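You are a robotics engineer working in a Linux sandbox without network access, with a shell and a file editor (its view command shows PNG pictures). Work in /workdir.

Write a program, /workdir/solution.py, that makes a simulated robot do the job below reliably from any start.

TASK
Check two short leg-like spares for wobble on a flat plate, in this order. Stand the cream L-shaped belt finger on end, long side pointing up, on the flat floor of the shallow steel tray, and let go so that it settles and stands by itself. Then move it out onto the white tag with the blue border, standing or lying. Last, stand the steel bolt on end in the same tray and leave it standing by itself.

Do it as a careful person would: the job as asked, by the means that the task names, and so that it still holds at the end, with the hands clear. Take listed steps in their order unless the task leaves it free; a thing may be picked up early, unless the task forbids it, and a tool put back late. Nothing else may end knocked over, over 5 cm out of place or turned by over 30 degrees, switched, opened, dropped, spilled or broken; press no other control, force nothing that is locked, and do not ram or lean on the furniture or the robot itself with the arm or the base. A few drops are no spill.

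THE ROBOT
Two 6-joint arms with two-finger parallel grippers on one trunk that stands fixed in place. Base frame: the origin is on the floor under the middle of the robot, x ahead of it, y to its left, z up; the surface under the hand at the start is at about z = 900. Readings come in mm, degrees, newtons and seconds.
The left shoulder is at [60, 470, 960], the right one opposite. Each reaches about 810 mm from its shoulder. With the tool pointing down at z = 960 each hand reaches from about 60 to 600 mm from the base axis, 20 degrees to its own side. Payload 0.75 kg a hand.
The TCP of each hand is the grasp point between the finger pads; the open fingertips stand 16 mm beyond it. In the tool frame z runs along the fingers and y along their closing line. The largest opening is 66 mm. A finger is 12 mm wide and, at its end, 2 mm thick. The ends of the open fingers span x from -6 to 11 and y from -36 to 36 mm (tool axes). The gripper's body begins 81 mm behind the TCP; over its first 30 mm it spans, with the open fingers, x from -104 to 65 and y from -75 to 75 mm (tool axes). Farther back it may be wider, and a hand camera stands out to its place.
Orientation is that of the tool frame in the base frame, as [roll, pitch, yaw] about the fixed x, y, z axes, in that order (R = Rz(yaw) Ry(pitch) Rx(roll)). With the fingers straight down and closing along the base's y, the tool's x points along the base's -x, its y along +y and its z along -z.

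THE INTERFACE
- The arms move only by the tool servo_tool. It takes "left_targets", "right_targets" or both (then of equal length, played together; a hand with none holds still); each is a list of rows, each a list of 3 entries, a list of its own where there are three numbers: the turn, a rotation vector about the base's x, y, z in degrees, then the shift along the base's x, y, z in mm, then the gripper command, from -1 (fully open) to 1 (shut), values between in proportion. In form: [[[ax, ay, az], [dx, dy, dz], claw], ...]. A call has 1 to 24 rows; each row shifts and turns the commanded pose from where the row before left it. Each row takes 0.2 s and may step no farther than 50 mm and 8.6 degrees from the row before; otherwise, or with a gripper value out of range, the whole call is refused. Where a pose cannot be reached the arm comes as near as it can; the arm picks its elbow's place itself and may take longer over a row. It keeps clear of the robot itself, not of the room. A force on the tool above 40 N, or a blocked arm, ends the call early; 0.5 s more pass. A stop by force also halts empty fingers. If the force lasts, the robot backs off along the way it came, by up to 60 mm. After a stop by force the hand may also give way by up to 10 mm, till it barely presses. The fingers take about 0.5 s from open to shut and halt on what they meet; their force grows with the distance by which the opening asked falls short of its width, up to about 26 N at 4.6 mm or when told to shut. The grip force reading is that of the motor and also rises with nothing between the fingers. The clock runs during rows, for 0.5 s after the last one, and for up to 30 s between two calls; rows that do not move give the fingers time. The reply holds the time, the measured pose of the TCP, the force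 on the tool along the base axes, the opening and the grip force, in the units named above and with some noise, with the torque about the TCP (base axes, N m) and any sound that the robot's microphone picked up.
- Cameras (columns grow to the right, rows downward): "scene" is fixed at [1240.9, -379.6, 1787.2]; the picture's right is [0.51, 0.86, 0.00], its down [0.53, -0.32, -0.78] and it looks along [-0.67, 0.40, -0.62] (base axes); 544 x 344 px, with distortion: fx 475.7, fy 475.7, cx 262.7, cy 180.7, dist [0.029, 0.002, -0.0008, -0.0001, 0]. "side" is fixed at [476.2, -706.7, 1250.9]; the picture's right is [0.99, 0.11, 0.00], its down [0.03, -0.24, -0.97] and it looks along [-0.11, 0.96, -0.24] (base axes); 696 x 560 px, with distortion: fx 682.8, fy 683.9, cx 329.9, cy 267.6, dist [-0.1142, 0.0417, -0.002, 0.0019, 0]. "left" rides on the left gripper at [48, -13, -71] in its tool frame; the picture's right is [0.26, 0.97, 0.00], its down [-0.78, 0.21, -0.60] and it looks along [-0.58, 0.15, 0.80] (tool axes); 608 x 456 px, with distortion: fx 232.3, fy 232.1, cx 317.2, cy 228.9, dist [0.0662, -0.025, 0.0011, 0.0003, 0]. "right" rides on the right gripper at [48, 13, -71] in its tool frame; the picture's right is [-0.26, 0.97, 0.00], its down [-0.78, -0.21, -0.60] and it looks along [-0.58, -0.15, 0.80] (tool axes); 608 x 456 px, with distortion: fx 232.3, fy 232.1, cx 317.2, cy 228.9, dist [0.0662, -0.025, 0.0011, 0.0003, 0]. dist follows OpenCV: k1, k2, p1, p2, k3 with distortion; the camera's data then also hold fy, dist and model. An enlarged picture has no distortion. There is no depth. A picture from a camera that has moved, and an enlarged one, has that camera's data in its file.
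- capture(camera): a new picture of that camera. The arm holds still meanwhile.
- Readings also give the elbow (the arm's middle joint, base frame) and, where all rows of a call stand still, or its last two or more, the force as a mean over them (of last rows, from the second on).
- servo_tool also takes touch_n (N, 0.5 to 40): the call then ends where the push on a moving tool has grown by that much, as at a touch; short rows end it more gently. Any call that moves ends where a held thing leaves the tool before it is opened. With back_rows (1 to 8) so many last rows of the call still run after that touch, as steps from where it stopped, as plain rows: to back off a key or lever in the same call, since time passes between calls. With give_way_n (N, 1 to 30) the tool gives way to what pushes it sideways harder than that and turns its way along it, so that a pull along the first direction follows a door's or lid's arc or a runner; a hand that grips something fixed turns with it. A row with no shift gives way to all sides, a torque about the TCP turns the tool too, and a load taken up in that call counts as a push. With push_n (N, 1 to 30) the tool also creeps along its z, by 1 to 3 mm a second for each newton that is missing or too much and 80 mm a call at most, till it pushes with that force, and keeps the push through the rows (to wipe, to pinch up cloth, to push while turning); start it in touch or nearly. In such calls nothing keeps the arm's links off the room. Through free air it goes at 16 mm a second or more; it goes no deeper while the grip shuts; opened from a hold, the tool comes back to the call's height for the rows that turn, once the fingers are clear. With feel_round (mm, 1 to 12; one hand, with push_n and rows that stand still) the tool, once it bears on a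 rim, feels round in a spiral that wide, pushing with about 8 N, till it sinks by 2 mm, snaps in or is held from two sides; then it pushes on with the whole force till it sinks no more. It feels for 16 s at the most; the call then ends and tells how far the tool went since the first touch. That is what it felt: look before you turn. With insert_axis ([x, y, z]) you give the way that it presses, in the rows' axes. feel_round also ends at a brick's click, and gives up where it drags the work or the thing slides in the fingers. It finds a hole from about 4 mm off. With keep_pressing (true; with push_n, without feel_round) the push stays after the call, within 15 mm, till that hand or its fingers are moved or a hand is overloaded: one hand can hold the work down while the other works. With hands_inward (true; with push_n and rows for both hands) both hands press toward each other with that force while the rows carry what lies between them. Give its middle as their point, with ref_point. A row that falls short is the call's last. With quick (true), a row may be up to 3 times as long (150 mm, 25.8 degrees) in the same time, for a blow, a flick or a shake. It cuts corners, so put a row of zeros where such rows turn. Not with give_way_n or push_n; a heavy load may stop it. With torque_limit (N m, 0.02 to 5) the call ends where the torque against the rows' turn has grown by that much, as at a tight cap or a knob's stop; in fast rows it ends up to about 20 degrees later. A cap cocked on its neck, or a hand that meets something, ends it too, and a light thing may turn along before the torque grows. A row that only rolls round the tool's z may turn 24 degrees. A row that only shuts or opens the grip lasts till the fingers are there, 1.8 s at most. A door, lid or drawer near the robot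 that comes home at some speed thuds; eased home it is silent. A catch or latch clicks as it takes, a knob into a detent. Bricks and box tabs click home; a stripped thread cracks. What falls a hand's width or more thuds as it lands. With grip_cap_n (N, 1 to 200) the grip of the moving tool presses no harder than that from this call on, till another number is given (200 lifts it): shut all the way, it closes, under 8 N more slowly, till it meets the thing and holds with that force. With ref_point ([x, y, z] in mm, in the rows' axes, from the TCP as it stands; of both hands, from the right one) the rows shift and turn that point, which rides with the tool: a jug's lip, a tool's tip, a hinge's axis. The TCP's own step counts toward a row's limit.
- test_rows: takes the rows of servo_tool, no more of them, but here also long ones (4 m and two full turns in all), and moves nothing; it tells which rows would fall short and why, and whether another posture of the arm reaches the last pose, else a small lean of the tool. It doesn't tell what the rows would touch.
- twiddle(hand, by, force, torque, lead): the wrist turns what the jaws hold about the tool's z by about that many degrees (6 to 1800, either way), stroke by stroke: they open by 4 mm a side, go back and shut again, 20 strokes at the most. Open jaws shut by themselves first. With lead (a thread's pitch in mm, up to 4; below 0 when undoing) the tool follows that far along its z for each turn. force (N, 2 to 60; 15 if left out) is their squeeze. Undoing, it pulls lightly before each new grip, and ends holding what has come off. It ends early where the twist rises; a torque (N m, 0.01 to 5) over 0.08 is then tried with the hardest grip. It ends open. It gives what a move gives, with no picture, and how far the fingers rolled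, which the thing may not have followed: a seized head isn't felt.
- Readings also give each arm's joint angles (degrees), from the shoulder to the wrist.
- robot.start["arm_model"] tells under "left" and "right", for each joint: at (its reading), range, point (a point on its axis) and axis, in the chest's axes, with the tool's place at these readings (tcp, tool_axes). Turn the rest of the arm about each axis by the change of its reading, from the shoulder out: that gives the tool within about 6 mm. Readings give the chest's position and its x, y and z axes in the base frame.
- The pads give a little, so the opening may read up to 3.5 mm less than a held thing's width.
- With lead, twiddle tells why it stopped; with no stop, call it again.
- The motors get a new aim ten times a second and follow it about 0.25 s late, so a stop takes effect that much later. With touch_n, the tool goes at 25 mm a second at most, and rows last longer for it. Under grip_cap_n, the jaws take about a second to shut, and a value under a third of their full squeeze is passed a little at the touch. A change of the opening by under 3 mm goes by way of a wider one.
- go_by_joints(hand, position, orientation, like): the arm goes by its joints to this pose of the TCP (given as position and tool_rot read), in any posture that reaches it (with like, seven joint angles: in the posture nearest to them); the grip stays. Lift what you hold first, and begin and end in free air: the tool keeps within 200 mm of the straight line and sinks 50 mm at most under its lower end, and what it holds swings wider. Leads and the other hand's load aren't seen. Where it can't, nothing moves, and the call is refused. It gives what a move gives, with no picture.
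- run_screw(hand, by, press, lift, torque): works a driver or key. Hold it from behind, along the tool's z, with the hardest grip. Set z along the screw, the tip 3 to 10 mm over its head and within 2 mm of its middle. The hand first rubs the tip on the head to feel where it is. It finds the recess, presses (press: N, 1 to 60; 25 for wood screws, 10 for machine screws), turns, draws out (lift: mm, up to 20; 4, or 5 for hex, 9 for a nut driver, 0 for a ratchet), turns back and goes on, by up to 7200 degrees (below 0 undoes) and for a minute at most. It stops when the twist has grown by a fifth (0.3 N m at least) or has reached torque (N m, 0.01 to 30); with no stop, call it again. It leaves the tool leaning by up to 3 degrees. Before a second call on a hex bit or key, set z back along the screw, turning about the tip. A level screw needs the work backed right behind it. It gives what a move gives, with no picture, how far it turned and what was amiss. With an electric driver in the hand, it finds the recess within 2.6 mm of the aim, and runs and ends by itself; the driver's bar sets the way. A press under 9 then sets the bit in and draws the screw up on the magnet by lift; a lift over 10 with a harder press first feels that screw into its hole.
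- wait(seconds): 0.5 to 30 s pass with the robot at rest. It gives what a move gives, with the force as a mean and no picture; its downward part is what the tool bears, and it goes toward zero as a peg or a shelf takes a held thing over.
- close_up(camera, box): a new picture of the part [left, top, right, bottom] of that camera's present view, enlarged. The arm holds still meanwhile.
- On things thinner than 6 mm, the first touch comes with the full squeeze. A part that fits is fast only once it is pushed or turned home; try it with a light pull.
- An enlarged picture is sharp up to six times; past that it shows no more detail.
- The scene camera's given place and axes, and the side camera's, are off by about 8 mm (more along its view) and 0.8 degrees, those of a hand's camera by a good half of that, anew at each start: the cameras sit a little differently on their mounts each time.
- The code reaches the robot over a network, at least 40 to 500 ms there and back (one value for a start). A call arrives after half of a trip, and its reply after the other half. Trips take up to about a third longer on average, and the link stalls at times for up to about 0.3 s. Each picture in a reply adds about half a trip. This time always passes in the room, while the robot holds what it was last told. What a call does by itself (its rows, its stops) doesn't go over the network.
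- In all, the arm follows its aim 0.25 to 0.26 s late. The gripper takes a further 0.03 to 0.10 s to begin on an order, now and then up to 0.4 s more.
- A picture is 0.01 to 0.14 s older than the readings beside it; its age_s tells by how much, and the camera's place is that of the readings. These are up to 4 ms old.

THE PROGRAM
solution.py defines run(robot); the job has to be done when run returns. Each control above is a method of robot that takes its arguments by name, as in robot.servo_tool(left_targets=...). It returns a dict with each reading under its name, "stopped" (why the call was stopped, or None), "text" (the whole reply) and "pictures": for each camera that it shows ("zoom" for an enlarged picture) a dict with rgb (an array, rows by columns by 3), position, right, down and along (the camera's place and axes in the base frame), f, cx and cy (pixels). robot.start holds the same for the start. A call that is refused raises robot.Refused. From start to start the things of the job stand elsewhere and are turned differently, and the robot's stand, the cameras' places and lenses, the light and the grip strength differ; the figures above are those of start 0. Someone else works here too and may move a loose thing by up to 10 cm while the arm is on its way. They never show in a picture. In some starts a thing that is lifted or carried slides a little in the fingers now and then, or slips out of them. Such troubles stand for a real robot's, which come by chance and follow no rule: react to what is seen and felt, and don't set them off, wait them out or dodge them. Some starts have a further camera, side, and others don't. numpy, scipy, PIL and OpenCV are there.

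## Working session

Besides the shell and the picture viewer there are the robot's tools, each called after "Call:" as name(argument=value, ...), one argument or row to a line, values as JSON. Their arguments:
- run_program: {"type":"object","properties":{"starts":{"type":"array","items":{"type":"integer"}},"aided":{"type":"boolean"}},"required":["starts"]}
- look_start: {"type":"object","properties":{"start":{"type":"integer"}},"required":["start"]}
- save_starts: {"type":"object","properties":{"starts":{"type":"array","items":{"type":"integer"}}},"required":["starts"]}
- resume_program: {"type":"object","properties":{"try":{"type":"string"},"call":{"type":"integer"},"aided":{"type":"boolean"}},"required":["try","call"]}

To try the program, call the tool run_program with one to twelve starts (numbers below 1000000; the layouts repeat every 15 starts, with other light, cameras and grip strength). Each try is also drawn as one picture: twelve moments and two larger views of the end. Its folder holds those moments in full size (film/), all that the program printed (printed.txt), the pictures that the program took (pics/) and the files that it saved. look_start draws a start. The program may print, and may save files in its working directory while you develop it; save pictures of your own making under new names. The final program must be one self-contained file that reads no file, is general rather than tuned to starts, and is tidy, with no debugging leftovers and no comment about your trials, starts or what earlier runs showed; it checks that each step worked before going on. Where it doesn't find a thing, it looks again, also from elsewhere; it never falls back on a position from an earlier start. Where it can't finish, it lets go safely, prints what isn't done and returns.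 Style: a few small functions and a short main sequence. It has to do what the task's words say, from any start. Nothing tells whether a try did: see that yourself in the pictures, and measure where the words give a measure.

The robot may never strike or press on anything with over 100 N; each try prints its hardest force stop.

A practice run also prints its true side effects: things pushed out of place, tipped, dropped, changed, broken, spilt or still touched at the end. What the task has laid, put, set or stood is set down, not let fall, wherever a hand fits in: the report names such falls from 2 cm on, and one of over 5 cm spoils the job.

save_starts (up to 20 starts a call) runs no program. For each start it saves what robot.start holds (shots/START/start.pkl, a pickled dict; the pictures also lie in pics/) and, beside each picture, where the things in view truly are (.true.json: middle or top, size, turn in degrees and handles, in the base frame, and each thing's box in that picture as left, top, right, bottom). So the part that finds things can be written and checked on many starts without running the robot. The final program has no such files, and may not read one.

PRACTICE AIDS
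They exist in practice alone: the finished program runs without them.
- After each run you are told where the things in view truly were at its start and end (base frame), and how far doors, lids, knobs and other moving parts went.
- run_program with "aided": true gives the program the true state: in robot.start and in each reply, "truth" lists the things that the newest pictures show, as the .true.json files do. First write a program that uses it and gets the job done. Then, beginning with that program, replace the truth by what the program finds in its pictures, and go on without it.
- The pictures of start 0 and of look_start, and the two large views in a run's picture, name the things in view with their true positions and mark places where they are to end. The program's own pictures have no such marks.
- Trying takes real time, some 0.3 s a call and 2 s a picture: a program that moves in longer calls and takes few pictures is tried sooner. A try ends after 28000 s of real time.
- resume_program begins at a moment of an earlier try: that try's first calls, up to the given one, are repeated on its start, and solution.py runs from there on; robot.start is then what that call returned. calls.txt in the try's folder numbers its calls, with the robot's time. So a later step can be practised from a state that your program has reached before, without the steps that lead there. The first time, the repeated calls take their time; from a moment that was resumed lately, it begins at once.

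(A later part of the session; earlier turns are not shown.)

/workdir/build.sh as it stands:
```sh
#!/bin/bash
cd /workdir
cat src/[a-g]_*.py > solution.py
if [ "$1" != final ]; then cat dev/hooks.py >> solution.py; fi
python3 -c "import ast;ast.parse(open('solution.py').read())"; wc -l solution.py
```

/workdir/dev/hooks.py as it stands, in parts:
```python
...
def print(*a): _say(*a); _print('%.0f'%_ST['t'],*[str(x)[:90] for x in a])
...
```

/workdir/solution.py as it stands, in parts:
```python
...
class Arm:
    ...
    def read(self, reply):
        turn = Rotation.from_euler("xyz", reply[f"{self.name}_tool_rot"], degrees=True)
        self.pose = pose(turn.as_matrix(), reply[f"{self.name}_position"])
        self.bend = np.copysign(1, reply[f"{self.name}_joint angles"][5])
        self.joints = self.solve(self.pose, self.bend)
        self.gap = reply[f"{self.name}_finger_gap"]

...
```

```bash
cd /workdir && cat src/d_arm.py src/e_bench.py
```

```text
# ---------------------------------------------------------------- arms

UPPER_ARM, FOREARM, HAND, CRANK = 305.94, 300.0, 200.0, 11.31
LIMITS = np.array([[-175, -104, 2, -175, -105, -175], [175, 70, 178, 175, 126, 175]])
PLAY = np.array([0.14, 1.3, 0.4, 0.35, 0.45, 0.25])        # how far a joint's aim must lead it to move it
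SAG = 0.003                                                 # how far the shoulder gives for each mm of reach
SHOULDER = np.eye(6)[1]
OPEN, SHUT, EMPTY = 66, 0, 1.5


def leaning(yaw, tilt):
    """The tool pointing down, then leant by tilt so that it points toward yaw with its camera underneath."""
    return spin(Z, yaw) @ spin(Y, 180 - tilt)


class Arm:
    """One arm: its kinematics, its moves, and what its hand camera sees."""

    def __init__(self, robot, name, side):
        self.robot, self.name, self.side = robot, name, side
        self.shoulder = np.array([60, 470 * side, 960])
        self.parking = pose(leaning(20 * side, 0), [200, 560 * side, 1150])
        self.slack, self.opening, self.part, self.held, self.mount = np.zeros(6), OPEN, None, None, None
        self.read(robot.start)

    def read(self, reply):
        turn = Rotation.from_euler("xyz", reply[f"{self.name}_tool_rot"], degrees=True)
        self.pose = pose(turn.as_matrix(), reply[f"{self.name}_position"])
        self.bend = np.copysign(1, reply[f"{self.name}_joint angles"][5])
        self.joints = self.solve(self.pose, self.bend)
        self.gap = reply[f"{self.name}_finger_gap"]

    def forward(self, q):
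        waist = spin(Z, q[0])
        forearm = waist @ spin(Y, q[1] + q[2] - 90)
        tool = forearm @ spin(X, q[3]) @ spin(Y, q[4]) @ spin(X, q[5]) @ spin(Y, 90)
        elbow = self.shoulder + waist @ spin(Y, q[1] + CRANK) @ Z * UPPER_ARM
        return pose(tool, elbow + forearm @ X * FOREARM + tool @ Z * HAND)

    def wrist(self, hand):
        return apply(hand, -HAND * Z) - self.shoulder

    def solve(self, hand, bend=1):
        wrist = self.wrist(hand)
        span, yaw, rise = length(wrist), heading(*wrist[:2]), 90 - angle(wrist, Z)
        shoulder = 90 - rise - CRANK - arccos((UPPER_ARM ** 2 + span ** 2 - FOREARM ** 2) / (2 * UPPER_ARM * span))
        dip = arccos((FOREARM ** 2 + span ** 2 - UPPER_ARM ** 2) / (2 * FOREARM * span)) - rise
        m = (spin(Z, yaw) @ spin(Y, dip)).T @ hand[:3, :3] @ spin(Y, -90)
        return np.array([yaw, shoulder, dip + 90 - shoulder, heading(-bend * m[2, 0], bend * m[1, 0]),
                         bend * arccos(m[0, 0]), heading(bend * m[0, 2], bend * m[0, 1])])

    def strain(self, hand):
        """How awkward the pose is. With the elbow near straight, its friction reads as a force and stops the arm."""
        q = self.solve(hand)
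        if q[2] < 36 or hand[2, 2] > -0.25 or np.any(q < LIMITS[0] + 12) or np.any(q > LIMITS[1] - 12):
            return np.inf
        return (max(72 - q[2], 0) / 7) ** 2 + (max(30 - q[4], 0) / 8) ** 2 + (q[3] ** 2 + q[5] ** 2) / 200 ** 2

    def send(self, steps, **options):
        rows = [[list(map(float, turn)), list(map(float, shift)), 1 - self.opening / 33] for turn, shift in steps]
        for begin in range(0, len(rows), 24):
            reply = self.robot.servo_tool(**{f"{self.name}_targets": rows[begin:begin + 24]}, **options)
            self.read(reply)
            if reply["stopped"]:
                self.slack = PLAY * SHOULDER        # the aim is now the measured pose, so the arm will sag from it
                raise Setback(f"the {self.name} arm was stopped: {reply['stopped']}")

    def follow(self, path, pace):
        """Run along a joint path, easing in and out and making up for the joints' play and sag."""
        aims = []
        for before, after in zip([self.joints, self.joints, *path], [self.joints, *path]):
            self.slack = np.clip(self.slack + 6 * (after - before), -PLAY, PLAY)
            reach = length((self.forward(after)[:3, 3] - self.shoulder)[:2])
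            aims.append(after + self.slack - SAG * reach * SHOULDER)
        along = np.cumsum([0] + [max(length(turn) / 7, length(shift) / 40, 1e-6) for turn, shift in self.steps(aims)])
        marks = along[-1] * (1 - np.cos(np.linspace(0, np.pi, int(1.6 * along[-1] / pace) + 3))) / 2
        self.send(self.steps(np.transpose([np.interp(marks, along, joint) for joint in np.transpose(aims)])))

    def steps(self, path):
        poses = [self.forward(q) for q in path]
        return [(turn_between(a, b), b[:3, 3] - a[:3, 3]) for a, b in zip(poses, poses[1:])]

    def glide(self, target, passes=1, pace=0.35):
        """Go straight to the target; further passes correct what the soft joints leave over."""
        for _ in range(passes):
            start = self.pose
            turn, shift = turn_between(start, target), target[:3, 3] - start[:3, 3]
            if length(turn) < 1.2 and length(shift * [1, 1, 0.6]) < 3:
                return
            path = np.array([self.solve(pose(spin(turn, s) @ start[:3, :3], start[:3, 3] + s * shift), self.bend)
                             for s in np.linspace(0, 1, 12)])
            self.follow(np.clip(np.unwrap(path, period=360, axis=0)[1:], *LIMITS), pace)

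    def grip(self, opening):
        self.opening = opening
        self.send(np.zeros((1, 2, 3)))

    def touch_down(self, lowest):
        """Creep down until the hand, or what it holds, bears lightly on something."""
        while self.pose[2, 3] > lowest:
            height, before = self.pose[2, 3], self.joints
            self.send(np.zeros((7, 2, 3)), push_n=3, insert_axis=[0, 0, -1])
            self.slack = np.clip(self.slack + 6 * (self.joints - before), -PLAY, PLAY)
            if height - self.pose[2, 3] < 1 and self.slack[1] > 0:
                return
            self.slack[1] = PLAY[1]
        raise Setback("nothing was felt underneath")

    def calibrate(self):
        """Find how the camera truly sits on the hand from where the open jaws appear."""
        nominal = pose(spin(Z, 90 - 14.83 * self.side) @ spin(X, -36.64), [47.2, -12.9 * self.side, -72.6])
        view = look(self.robot, self.name, nominal, block((-16, 22), (-52, 52), (0, 20)))
        line = np.arange(-16, 17, 2.0)
        places = [pose(position=depth * nominal[:3, 2]) for depth in range(-24, 25, 3)]
        score, place = view.fits(Thing("jaws", jaws(round(self.gap)), None), places,
                                 block(line, line, [0]) @ nominal[:3, :3].T, [6, 6, 6, 0.2, 0.2, 0.2])[0]
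        if score < 0.5:
            raise Setback(f"the {self.name} hand's camera does not show its jaws clearly")
        self.mount = inverse(place) @ nominal

    def view(self, points, screens=()):
        if self.mount is None:
            self.calibrate()
        return look(self.robot, self.name, self.pose @ self.mount, points, [(jaws(round(self.gap)), self.pose), *screens])

    def spot(self, thing, guess, reach):
        """The thing's pose as seen from the hand, which takes out the errors in the hand's own readings."""
        load = [(self.part.shape, self.pose @ self.held)] if self.part else []
        view = self.view(around(thing.shape, guess, reach + 8), load)
        line = np.linspace(-reach, reach, 31)
        places = [turned(guess, spin(Z, yaw), apply(guess, thing.shape.middle)) for yaw in range(-15, 16, 5)]
        fits = view and view.fits(thing, places, block(line, line, range(-14, 15, 7)), [20, 20, 15, 4, 4, 8])
        if not fits or fits[0][0] < 0.36:
            raise Setback(f"the {thing.name} is not where it was seen")
        return fits[0][1]

    def check_hold(self, screens=()):
        """Make sure that the part is still between the jaws, and see whether it has slid."""
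        if self.gap < EMPTY:
            raise Setback(f"the {self.part.name} has slipped out of the hand")
        shape, guess, axes = self.part.shape, self.pose @ self.held, self.pose[:3, :3]
        view, line, spread = self.view(around(shape, guess, 18), screens), np.arange(-12, 13, 2.0), [8, 1.5, 8, 2, 8, 2]
        places = [turned(guess, spin(axes[:, 1], a), apply(self.pose, PINCH)) for a in range(-30, 31, 5)]
        fits = view.fits(self.part, places, block(line, [0], line) @ axes.T, spread, axes)
        fits += view.fits(self.part, [guess], np.zeros((1, 3)), spread, axes)
        slides = [length(apply(place, shape.corners) - apply(guess, shape.corners)).mean() for _, place in fits]
        score, place = fits[np.argmax([score - min(slide / 80, 0.15) for (score, _), slide in zip(fits, slides)])]
        if score < 0.28:
            raise Setback(f"the {self.part.name} is not seen in the hand")
        self.held = inverse(self.pose) @ place

# ---------------------------------------------------------------- the bench

TILES = block((420, 630), (-300, -100, 100, 300), [BENCH])
NEAR, WIDE = 30, 125        # how far round a place a close and a wide search reach


class Bench:
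    """Where the things are, as the room's cameras show them, and what stands in the arms' way."""

    def __init__(self, robot):
        self.robot = robot
        self.arms = [Arm(robot, "left", 1), Arm(robot, "right", -1)]
        self.places = {}
        self.clutter, self.front = np.empty((0, 3)), None
        self.offset, self.errors = np.zeros(3), [np.zeros(3)]

    def centre(self, thing):
        return apply(self.places[thing.name], thing.shape.middle)

    def room_view(self, name, points):
        camera = camera_pose(self.robot.start["pictures"][name])
        return look(self.robot, name, shifted(camera, self.offset * (name == "scene")), points)

    def align(self, thing, seen):
        """The scene camera sits a little off: move all that it showed by what the hands mostly find."""
        self.errors.append(self.offset + (apply(seen, thing.shape.middle) - self.centre(thing)) * [1, 1, 0])
        change = np.median(self.errors, axis=0) - self.offset
        self.offset, self.clutter, self.front = self.offset + change, self.clutter + change, self.front + change[0]
        self.places = {name: shifted(place, change) for name, place in self.places.items()}

    def viewers(self, near):
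        """Ways to look at some points: by each camera in the room, then from a hand held high above."""
        for name in ("scene", "side"):
            if name in self.robot.start["pictures"]:
                yield partial(self.room_view, name)
        for arm in sorted(self.arms, key=lambda arm: length(arm.shoulder - near)):
            if not any(other.part for other in self.arms):
                way = (near - arm.shoulder) * [1, 1, 0]
                above = arm.shoulder + unit(way) * min(length(way) - 110, 430) + 150 * Z
                self.travel(arm, pose(leaning(heading(*way[:2]), 0), above))
                yield arm.view
                self.travel(arm, arm.parking)

    def last_seen(self, thing):
        return next((self.centre(t) for t in (thing, TRAY) if t.name in self.places), TILES.mean(0))

    def search(self, viewer, thing, centre, reach, looks=4):
        """Note the thing's pose if it is within reach of the centre; only a close look centred on it counts."""
        shape, side = thing.shape, reach + thing.shape.radius
        view = viewer(centre * [1, 1, 0] + block((-side, side), (-side, side), (BENCH, BENCH + shape.corners.max())))
        if view is None:
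            return False
        for site in (TRAY, TAG):
            if site.name in self.places and not thing.spots:
                view.ignore(site.shape, self.places[site.name])
        fits = view.search(thing, centre, reach)
        score, place = fits[0]
        ray = apply(place, shape.middle) - view.eye
        place = shifted(place, -ray * shape.height(place) / ray[2])
        middle = apply(place, shape.middle)
        if reach == NEAR and length((middle - centre)[:2]) < 20:
            expected = thing.name in self.places and length(middle - self.centre(thing)) < 20 \
                and angle(place[:3, 2], self.places[thing.name][:3, 2]) < 15
            if score < (0.36 if expected else 0.46):
                return False
            self.places[thing.name] = place
            return True
        others = [apply(p, shape.middle) for s, p in fits if s > 0.25 and reach == WIDE]
        hints = [middle] + [other for other in others if length(other - middle) > NEAR][:1]
        return score > 0.25 and looks > 1 and any(self.search(viewer, thing, h, NEAR, looks - 1) for h in hints)

    def find(self, viewer, thing):
        """Look where the thing last was, then all over the bench."""
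        near = self.last_seen(thing)
        areas = [(near, NEAR), (near, WIDE)] if thing.name in self.places else []
        areas += [(tile, WIDE) for tile in sorted(TILES, key=lambda tile: length(tile - near))]
        return any(self.search(viewer, thing, *area) for area in areas)

    def survey(self, things):
        """Find the things with the hands out of the way, all by one camera if that can be."""
        self.park()
        missing = {thing.name for thing in things}
        for viewer in self.viewers(self.last_seen(things[-1])):
            missing -= {thing.name for thing in things if self.find(viewer, thing)}
            if not missing:
                return self.park()
        raise Setback(f"the {' and the '.join(missing)} cannot be seen")

    def open_air(self, view, columns, doubt):
        """Which points the view shows bare bench through; doubt is how many degrees its aim may be off."""
        floor = columns[0][view.shows(columns[0])]
        level = np.percentile(view.sample(view.light, view.project(floor[length(floor - self.centre(TRAY)) < 250])), 70)
        bare = (view.light > 0.67 * level) & (np.abs(view.tint) < 0.04)
        bare = (bare | (view.light > 0.97 * level)).astype(np.uint8)
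        for thing in (TRAY, TAG, FINGER, BOLT):
            outline = view.project(around(thing.shape, self.places[thing.name], 5 + 8 * doubt)).astype(np.int32)
            cv2.fillConvexPoly(bare, cv2.convexHull(outline), 1)
        bare = cv2.morphologyEx(cv2.medianBlur(bare, 5), cv2.MORPH_OPEN, np.ones((9, 9), np.uint8))
        depth = cv2.distanceTransform(bare, cv2.DIST_L2, 3) - 0.5 - np.radians(doubt) * view.picture["f"]
        return np.array([view.shows(layer) & (view.sample(depth, view.project(layer)) > 0) for layer in columns])

    def map_clutter(self):
        """Count as taken each column over a spot where no bare bench shows, up to where some shows past it."""
        xs, ys = np.arange(200, 820, 14), np.arange(-560, 561, 14)
        columns = np.array([block(xs, ys, [BENCH + z]) for z in range(0, 175, 14)])
        hand_views = [arm.view(columns[0]) for arm in self.arms]
        self.survey([TRAY, TAG, FINGER, BOLT])
        view, tray = self.room_view("scene", columns[0]), self.centre(TRAY)
        free, beyond = self.open_air(view, columns, 0), ~np.array([view.shows(layer) for layer in columns])
        for view in filter(None, hand_views):
            free |= beyond & self.open_air(view, columns, 3)
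        ahead = free[0].reshape(len(xs), -1)[:, np.abs(ys - tray[1]) < 200].mean(1) > 0.85
        edge = xs[np.flatnonzero(~ahead & (xs < tray[0] - 60)).max(initial=0)]
        self.front = max(edge + 50, tray[0] - 125)
        self.clutter = columns[~np.logical_or.accumulate(free) & (columns[..., 0] > self.front + 10)] + 7 * Z

    def obstacles(self, but=None):
        things = [t for t in (TRAY, FINGER, BOLT) if t.name in self.places and t is not but]
        return np.vstack([self.clutter] + [apply(self.places[t.name], t.shape.points[::2]) for t in things])

    def travel(self, arm, target):
        """Go by the joints, raising the shoulder only as far as it takes to pass over everything."""
        points = self.obstacles(but=arm.part)
        shapes = [(BODY, np.eye(4)), (jaws(round(arm.gap)), np.eye(4))]
        if arm.part:
            shapes.append((arm.part.shape, arm.held))

        def clear(q):
            hand = shifted(arm.forward(q), -16 * Z)
            return all(min(shape.height(hand @ at), shape.distance(hand @ at, points)) > 16 for shape, at in shapes)

        path = np.linspace(arm.joints, arm.solve(target), 30)
        lifts = maximum_filter1d([next((a for a in range(40) if clear(q - a * SHOULDER)), 40) for q in path], 3)
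        lifts = (lifts - np.abs(np.arange(30) - np.arange(30)[:, None])).max(1)
        arm.follow([*(path - lifts[:, None] * SHOULDER), path[-1]], pace=0.6 if arm.part else 1)

    def park(self):
        for arm in self.arms:
            if not arm.part and length(arm.pose[:3, 3] - arm.parking[:3, 3]) > 60:
                self.travel(arm, arm.parking)

    def shows_done(self, part, site):
        """Whether the part stands in the tray, or rests well within the tag."""
        local = inverse(self.places[site.name]) @ self.places[part.name]
        corners = apply(local, part.shape.corners)
        upright = angle(local[:3, 2], Z) < 10
        footprint = corners[corners[:, 2] < corners[:, 2].min() + 8] if upright else corners
        inside = np.all(np.abs(footprint[:, :2]) < site.shape.corners.max(0)[:2])
        return inside and (upright or site is TAG)
```

```bash
cd /workdir && cat src/f_plan.py src/g_steps.py
```

```text
# ---------------------------------------------------------------- planning

DETOUR = 8      # the cost of laying a part down to take it again another way
RISKY = 60      # plans that cost this much are not begun


@lru_cache(None)
def pinch(x, y, z, yaw, tilt, roll):
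    return pose(leaning(yaw, tilt) @ spin(Z, roll), (x, y, z)) @ pose(position=-PINCH)


def backed(hand, by=75):
    """The hand drawn back from a pose: upward if it leans over its camera's far side, else along the fingers."""
    return shifted(hand, by * (Z if hand[2, 0] > 0.1 else -hand[:3, 2]))


def lookout(hand):
    """Where the hand waits, and looks, before it sets something down at that pose."""
    return shifted(hand, 42 * Z - 60 * hand[:3, 2] * [1, 1, 0])


class Planner:
    """Chooses arm, grasp and goal by the least strain and the most room."""

    def __init__(self, bench, part, site):
        self.bench, self.part, self.points = bench, part, bench.obstacles(but=part)
        self.finishes, self.onward, self.goals = {}, {}, []
        for spot, yaw in product(site.spots, range(0, 360, 10)):
            place = part.shape.resting(spin(Z, yaw), apply(bench.places[site.name], spot))
            self.goals.append((length(spot[:2]) / 12, shifted(place, spot[2] * Z)))

    def cost(self, arm, hand, approach, opening, limit=np.inf):
        """What it costs to bring the hand to that pose; infinite as soon as it is known to pass the limit."""
        strain, height = arm.strain(hand), BODY.height(hand)
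        if strain >= limit or height < 10:
            return np.inf
        strain = max(strain, arm.strain(approach(hand)))
        if strain >= limit:
            return np.inf
        room = min(BODY.distance(hand, self.points), BODY.distance(approach(hand), self.points), height)
        lacks = (28 - room) / 8, (14 - room) / 3, (20 - height) / 2, 6 - jaws(opening).distance(hand, self.points)
        return strain + np.square(np.maximum(lacks, 0)).sum()

    def put(self, arm, held, places, limit=np.inf, onward=lambda place: 0):
        """The cheapest of the places to put the part, so held: the whole cost and the part's pose there."""
        best = limit, None
        for extra, place in places:
            if extra < best[0]:
                cost = extra + self.cost(arm, place @ inverse(held), lookout, 40, best[0] - extra)
                if cost < best[0] and cost + onward(place) < best[0]:
                    best = cost + onward(place), place
        return best

    def finish(self, arm, held):
        key = arm.name, tuple(np.round(held / [0.05, 0.05, 0.05, 4]).ravel())
        if key not in self.finishes:
            self.finishes[key] = self.put(arm, held, self.goals)
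        return self.finishes[key]

    def picks(self, place):
        """Level pinches from above, each with a handicap for a thin side or for jaws closing askew."""
        for (yaw, width), tilt, roll in product(self.part.sides, (36, 48, 54, 60, 66, 90, 105, 120, 135), (0, 180)):
            hand = place @ pinch(*self.part.hold, yaw, tilt, roll)
            if abs(hand[2, 1]) < 0.26 and hand[2, 2] < -0.3:
                hand = shifted(hand, hand[:3, 2] * max(BENCH - apply(hand, PADS)[:, 2].min(), 0) / hand[2, 2])
                for arm in self.bench.arms:
                    yield 2 * (width < 8) + 20 * abs(hand[2, 1]), (arm, inverse(hand) @ place, width + 22)

    def take(self, place, pick, limit=np.inf):
        arm, held, opening = pick
        return self.cost(arm, place @ inverse(held), backed, opening, limit)

    def direct(self, place, limit):
        """The cheapest pick that lets the part be stood on the site without changing grip."""
        best = limit, None
        for handicap, pick in self.picks(place):
            cost = handicap + self.finish(*pick[:2])[0]
            if cost < best[0]:
                best = min(best, (cost + self.take(place, pick, best[0] - cost), pick), key=first)
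        return best

    def regrip(self, place):
        if place.tobytes() not in self.onward:
            self.onward[place.tobytes()] = self.direct(place, RISKY)[0]
        return self.onward[place.tobytes()]

    def spare_places(self):
        """Ways to leave the part on the clear bench not far from where it was, the nearest first."""
        shape, near, offsets = self.part.shape, self.bench.centre(self.part), np.arange(-180, 181, 30)
        taken = np.vstack([self.points, apply(self.bench.places[TRAY.name], TRAY.spots)])[:, :2]
        spots = [s for s in near + block(offsets, offsets, [0])
                 if s[0] > self.bench.front + shape.radius and length(taken - s[:2]).min() > shape.radius + 17]
        return [(DETOUR + length(spot - near) / 30, shape.resting(spin(Z, yaw) @ rest, spot))
                for spot in sorted(spots, key=lambda s: length(s - near))
                for rest in self.part.rests[:4] for yaw in range(0, 360, 15)]

    def choose_pick(self):
        """Which arm is to take the part, how it is to sit in the hand, and how wide the jaws are to be."""
        place = self.bench.places[self.part.name]
        best = self.direct(place, RISKY)
        if best[0] > DETOUR:
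            spares, picks = self.spare_places(), [(h + self.take(place, pick), pick) for h, pick in self.picks(place)]
            for cost, pick in sorted(picks, key=first):
                further, spare = self.put(*pick[:2], spares, best[0] - cost, self.regrip)
                if spare is not None:
                    best = cost + further, pick
        if best[1] is None:
            raise Setback(f"there is no safe way to take the {self.part.name}")
        return best[1]

    def choose_goal(self, arm):
        """Where the held part is to go, and whether that is on the site."""
        cost, goal = self.finish(arm, arm.held)
        spare = self.put(arm, arm.held, self.spare_places(), cost, self.regrip)[1] if cost > DETOUR else None
        if spare is None and goal is None:
            raise Setback(f"there is no safe way to set the {self.part.name} down")
        return (goal, True) if spare is None else (spare, False)

# ---------------------------------------------------------------- the steps

HEEL_FIRST = pose(spin(Y, -1.5))        # a part dropped back from its toe could rock over its heel
STEPS = [(FINGER, TRAY), (FINGER, TAG), (BOLT, TRAY)]


def pick_up(bench, part, site):
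    arm, held, opening = Planner(bench, part, site).choose_pick()
    place, grasp = bench.places[part.name], inverse(held)
    arm.opening = OPEN
    bench.travel(arm, backed(place @ grasp))
    arm.glide(backed(place @ grasp))
    seen = arm.spot(part, place, 45)
    bench.align(part, seen)
    guess = shifted(place, apply(seen, part.hold) - apply(place, part.hold))
    if length((guess - place)[:2, 3]) > 40:
        raise Setback(f"the {part.name} has moved")
    arm.glide(backed(guess @ grasp, 35))
    hand = arm.spot(part, guess, 12) @ grasp
    if apply(place @ grasp, PADS)[:, 2].min() < BENCH + 3:
        arm.opening = opening
        arm.glide(shifted(hand, 10 * Z), passes=2)
        arm.touch_down(hand[2, 3] - 15)
    else:
        arm.glide(hand, passes=2)
    held = inverse(arm.pose) @ hand @ held
    arm.part, arm.held = part, shifted(held, -Y * apply(held, part.hold)[1])
    arm.grip(SHUT)
    arm.glide(shifted(arm.pose, 32 * Z), passes=2)
    arm.check_hold()
    return arm


def set_down(bench, arm, site):
    """Stand the held part on the site, or, if it is held wrongly for that, lay it down for a new grip."""
    goal, on_site = Planner(bench, arm.part, site).choose_goal(arm)
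    bench.travel(arm, lookout(goal @ inverse(arm.held)))
    arm.glide(lookout(goal @ inverse(arm.held)))
    arm.check_hold()
    bench.places[arm.part.name], screens = goal, []
    if on_site:
        try:
            seen = arm.spot(site, bench.places[site.name], 50)
        except Setback:
            arm.glide(shifted(arm.pose, 100 * Z))
            bench.survey([site])
            raise
        goal, screens = seen @ inverse(bench.places[site.name]) @ goal @ HEEL_FIRST, [(site.shape, shifted(seen, -4 * Z))]
        bench.align(site, seen)
    arm.glide(shifted(goal @ inverse(arm.held), 32 * Z))
    arm.check_hold()
    arm.glide(shifted(goal @ inverse(arm.held), 10 * Z), passes=3)
    arm.touch_down((goal @ inverse(arm.held))[2, 3] - 20)
    arm.check_hold(screens)
    if on_site and angle((arm.pose @ arm.held)[:3, 2], goal[:3, 2]) > 5:
        raise Setback(f"the {arm.part.name} is not upright in the hand")
    let_go(arm)


def let_go(arm):
    gap, arm.part = arm.gap, None
    for more in (4, 24):
        arm.grip(min(gap + more, OPEN))
    arm.glide(backed(arm.pose))
    arm.opening = OPEN


def recover(bench, arm, keep):
    """Lift the hand clear after a setback. What it holds is lowered and let go, unless it is seen and to be kept."""
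    with suppress(Setback):
        arm.send(np.zeros((3, 2, 3)))
    if arm.part:
        part = arm.part
        if arm.gap > EMPTY and keep:
            with suppress(Setback):
                arm.glide(shifted(arm.pose, max(25 - part.shape.height(arm.pose @ arm.held), 0) * Z))
                return arm.check_hold()
        bench.places[part.name] = part.shape.resting(np.eye(3), apply(arm.pose, PINCH))
        if arm.gap > EMPTY:
            arm.touch_down(BENCH - 20)
        let_go(arm)
    elif arm.pose[2, 3] < BENCH + 80:
        arm.glide(backed(arm.pose, 50))


def achieve(bench, part, site):
    """Look, and move the part, until the cameras show it where it belongs with the hands away."""
    for tries_left in reversed(range(12)):
        try:
            arm = next((arm for arm in bench.arms if arm.part), None)
            if arm is None:
                if bench.front is None:
                    bench.map_clutter()
                bench.survey([site, part])
                if bench.shows_done(part, site):
                    return True
            if tries_left:
                set_down(bench, arm or pick_up(bench, part, site), site)
        except (Setback, bench.robot.Refused) as setback:
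            print(f"Setback: {setback}.")
            for arm in bench.arms:
                with suppress(Setback, bench.robot.Refused):
                    recover(bench, arm, keep=tries_left > 2)
    return False


def run(robot):
    bench = Bench(robot)
    for number, (part, site) in enumerate(STEPS + STEPS[1:]):       # the second round sees that it all still holds
        if not achieve(bench, part, site):
            with suppress(Setback, robot.Refused):
                bench.park()
            for part, site in STEPS[number:] or [(part, site)]:
                print(f"Not done: putting the {part.name} on the {site.name}.")
            return
    print("Done.")
```

```bash
cd /workdir && ./build.sh final && python -c "import ast,sys; ast.parse(open('solution.py').read()); print('ok')" && grep -c hook solution.py; cat dev/hooks.py; cat dev/stress.py; cat dev/t15.py
```

```text
946 solution.py
ok
0

# ======== development logging
import pickle as _pk, time as _tm
np.set_printoptions(precision=1,suppress=True,linewidth=200)
_LOG=[]; _ST={'t':0,'truth':None,'pic':None}
def _brief(T): return '%s z%s x%s'%(T[:3,3],np.array2string(T[:3,2],precision=2),np.array2string(T[:3,0],precision=2))
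_TR=open('trace.txt','w'); _print=print
def _say(*a): _print('[%5.1f]'%_ST['t'],*a,flush=True,file=_TR)
def print(*a): _say(*a); _print('%.0f'%_ST['t'],*[str(x)[:90] for x in a])
def _wrap(owner,name,after):
    f=getattr(owner,name) if not isinstance(owner,dict) else owner[name]
    def g(*a,**k):
        t=_tm.process_time(); r=f(*a,**k); after(r,_tm.process_time()-t,*a,**k); return r
    if isinstance(owner,dict): owner[name]=g
    else: setattr(owner,name,g)
def _fits(r,dt,v,thing,places,shifts,*a,**k):
    _LOG.append(dict(kind='fit',t=_ST['t'],pic=_ST['pic'],camera=v.camera,thing=thing.name,fits=r[:4],places=places if len(places)<30 else places[:1],reach=float(np.abs(shifts).max()),shifts=shifts if len(places)<30 else None,args=(a,k),
                     screens=[(getattr(s,'_tag',None),T) for s,T in v.screens]))
    _say('  fit #%d'%_ST['pic'],thing.name,'reach %d'%np.abs(shifts).max(),' '.join('%.2f'%f[0] for f in r[:3]),_brief(r[0][1]),'%.1fs'%dt)
_wrap(View,'fits',_fits)
_j=jaws
def jaws(g):
    s=_j(g); s._tag=g; return s
for _t in (FINGER,BOLT,TRAY,TAG): _t.shape._tag=_t.name
def _err(a,T): return 'err %s %s'%(a.pose[:3,3]-T[:3,3],turn_between(T,a.pose))
_wrap(Arm,'glide',lambda r,dt,a,T,**k:_say(' glide',a.pose[:3,3],_err(a,T)))
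_wrap(Arm,'grip',lambda r,dt,a,o:_say(' grip %.0f gap %.1f'%(o,a.gap),a.pose[:3,3]))
_wrap(Arm,'touch_down',lambda r,dt,a,low:_say(' touch',a.pose[:3,3],'above lowest %.1f'%(a.pose[2,3]-low)))
_wrap(Arm,'check_hold',lambda r,dt,a,*x:_say(' held',apply(a.held,a.part.hold),'pitch %.1f'%heading(-a.held[2,2],-a.held[0,2]),'side %.1f'%np.degrees(a.held[1,2]),'gap',a.gap))
_wrap(Arm,'spot',lambda r,dt,a,th,g,reach:_say(' spot',th.name,'moved',apply(r,th.shape.middle)-apply(g,th.shape.middle),turn_between(g,r)))
_wrap(Bench,'travel',lambda r,dt,b,a,T:_say(' travel',a.name,a.pose[:3,3],_err(a,T),'q',a.joints,'%.1fs'%dt))
_wrap(Bench,'find',lambda r,dt,b,v,th:_say('FOUND',th.name,b.centre(th),_brief(b.places[th.name])) if r else _say('MISSING',th.name))
_wrap(Bench,'map_clutter',lambda r,dt,b:(_LOG.append(dict(kind='map',clutter=b.clutter,front=b.front,places=dict(b.places),pic=_ST['pic'])),_say('MAP',len(b.clutter),b.front)))
_wrap(Planner,'__init__',lambda r,dt,p,b,part,site:_LOG.append(dict(kind='plan',t=_ST['t'],part=part.name,site=site and site.name,places=dict(b.places),offset=b.offset,front=b.front,held=[a.held if a.part else None for a in b.arms])))
_wrap(Planner,'choose_pick',lambda r,dt,p:_say('PICK',p.part.name,r[0].name,'pitch %.0f'%heading(-r[1][2,2],-r[1][0,2]),'hand',_brief(p.bench.places[p.part.name]@inverse(r[1])),'%.1fs'%dt))
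_wrap(Planner,'choose_goal',lambda r,dt,p,a:_say('GOAL',r[1],_brief(r[0]),'cost %.1f'%p.cost(a,r[0]@inverse(a.held),lookout,40),'%.1fs'%dt))
class _Robot:
    def __init__(s,r): s.r=r; s.start=r.start; s.Refused=r.Refused; s.n=0
    def __getattr__(s,n):
        def f(**k):
            r=getattr(s.r,n)(**k); s.n+=1; _ST['t']=r.get('time',_ST['t'])
            e=dict(kind=n,call=s.n,t=_ST['t'],args=k,reply={a:b for a,b in r.items() if a not in('pictures','text')})
            if r.get('pictures'):
                p=dict(next(iter(r['pictures'].values()))); p['rgb']=cv2.imencode('.png',p['rgb'])[1]; e['pic']=p; _ST['pic']=len(_LOG)
            if r.get('sound') or r.get('sounds'): _say('SOUND',r.get('sound'),r.get('sounds'))
            _LOG.append(e); return r
        return f
_run=run
def run(robot):
    _LOG.append(dict(kind='start',start={k:({c:{a:b for a,b in p.items() if a!='rgb'}|{'shape':p['rgb'].shape} for c,p in v.items()} if k=='pictures' else v) for k,v in robot.start.items()}))
    try: _run(_Robot(robot))
    finally: _pk.dump(_LOG,open('log.pkl','wb'))

# ======== development faults, chosen by layout
_run2=run
def run(robot):
    global HEEL_FIRST
    seed=int(abs(robot.start['left_position'][0])*10); rng=np.random.default_rng(seed); mode=MODES[seed%len(MODES)] if isinstance(MODES,list) else MODES
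    print('MODE',mode); done=set()
    if mode in('hand','side'):
        _s=Bench.search
        def search(b,viewer,*a,**k):
            if isinstance(viewer,partial) and b.front is not None and (mode=='hand' or viewer.args[0]=='scene'): return False
            return _s(b,viewer,*a,**k)
        Bench.search=search
    if mode=='topple':
        _l=let_go
        def lg(arm):
            key=arm.part.name
            if key not in done and angle((arm.pose@arm.held)[:3,2],Z)<8:
                done.add(key); foot=(arm.pose@arm.held)[:3,3]; hand=shifted(turned(arm.pose,spin(arm.pose[:3,1],28*np.sign(arm.pose[2,0]-1e-3)*-1),foot),10*Z); print('TOPPLE'); arm.glide(hand)
            _l(arm)
        globals()['let_go']=lg
    if mode=='drop':
        _t=Bench.travel
        def travel(b,arm,target):
            if arm.part and arm.part.name not in done and length(b.centre(TRAY)[:2]-target[:2,3])<110:
                done.add(arm.part.name); s=rng.uniform(.35,.9); q=arm.joints+(arm.solve(target)-arm.joints)*s; T=arm.forward(q); T[2,3]=max(T[2,3],985); _t(b,arm,T); print('DROP at %.2f'%s); arm.grip(50); arm.grip(SHUT)
            _t(b,arm,target)
        Bench.travel=travel
    _run2(robot)
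# replay the planner from a log: t15.py run time
import sys; sys.path.insert(0,'/workdir/dev')
from t5 import *
TH={t.name:t for t in (FINGER,BOLT,TRAY,TAG)}
def replan(run,t,nth=0):
    L=pickle.load(open(sorted(glob.glob(f'/workdir/runs/{run}*'))[0]+'/log.pkl','rb'))
    m=[e for e in L if e['kind']=='map'][0]; e=[e for e in L if e['kind']=='plan' and e['t']>=t][nth]
    b=Bench(Fake(L[0]['start'])); b.places=e['places']; b.clutter=m['clutter']+e['offset']; b.front=e['front']; b.offset=e['offset']
    for a,h in zip(b.arms,e['held']):
        if h is not None: a.part,a.held=TH[e['part']],h
    return b,Planner(b,TH[e['part']],TH[e['site']]),e
if __name__=='__main__':
    b,p,e=replan(sys.argv[1],float(sys.argv[2])); print(e['t'],b.front,b.offset,b.centre(p.part),b.centre(TRAY))
    sp=p.spare_places(); print(sorted({tuple(apply(pl,p.part.shape.middle)[:2].round().astype(int).tolist()) for e,pl in sp}))
    a=[a for a in b.arms if a.part][0]; print(a.held)
    hs=[pl@inverse(a.held) for e,pl in sp]
    print(min(a.strain(h) for h in hs),min(max(a.strain(h),a.strain(lookout(h))) for h in hs),max(BODY.height(h) for h in hs if a.strain(h)<np.inf), sorted(set(np.round([h[2,2] for h in hs],2))))
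```

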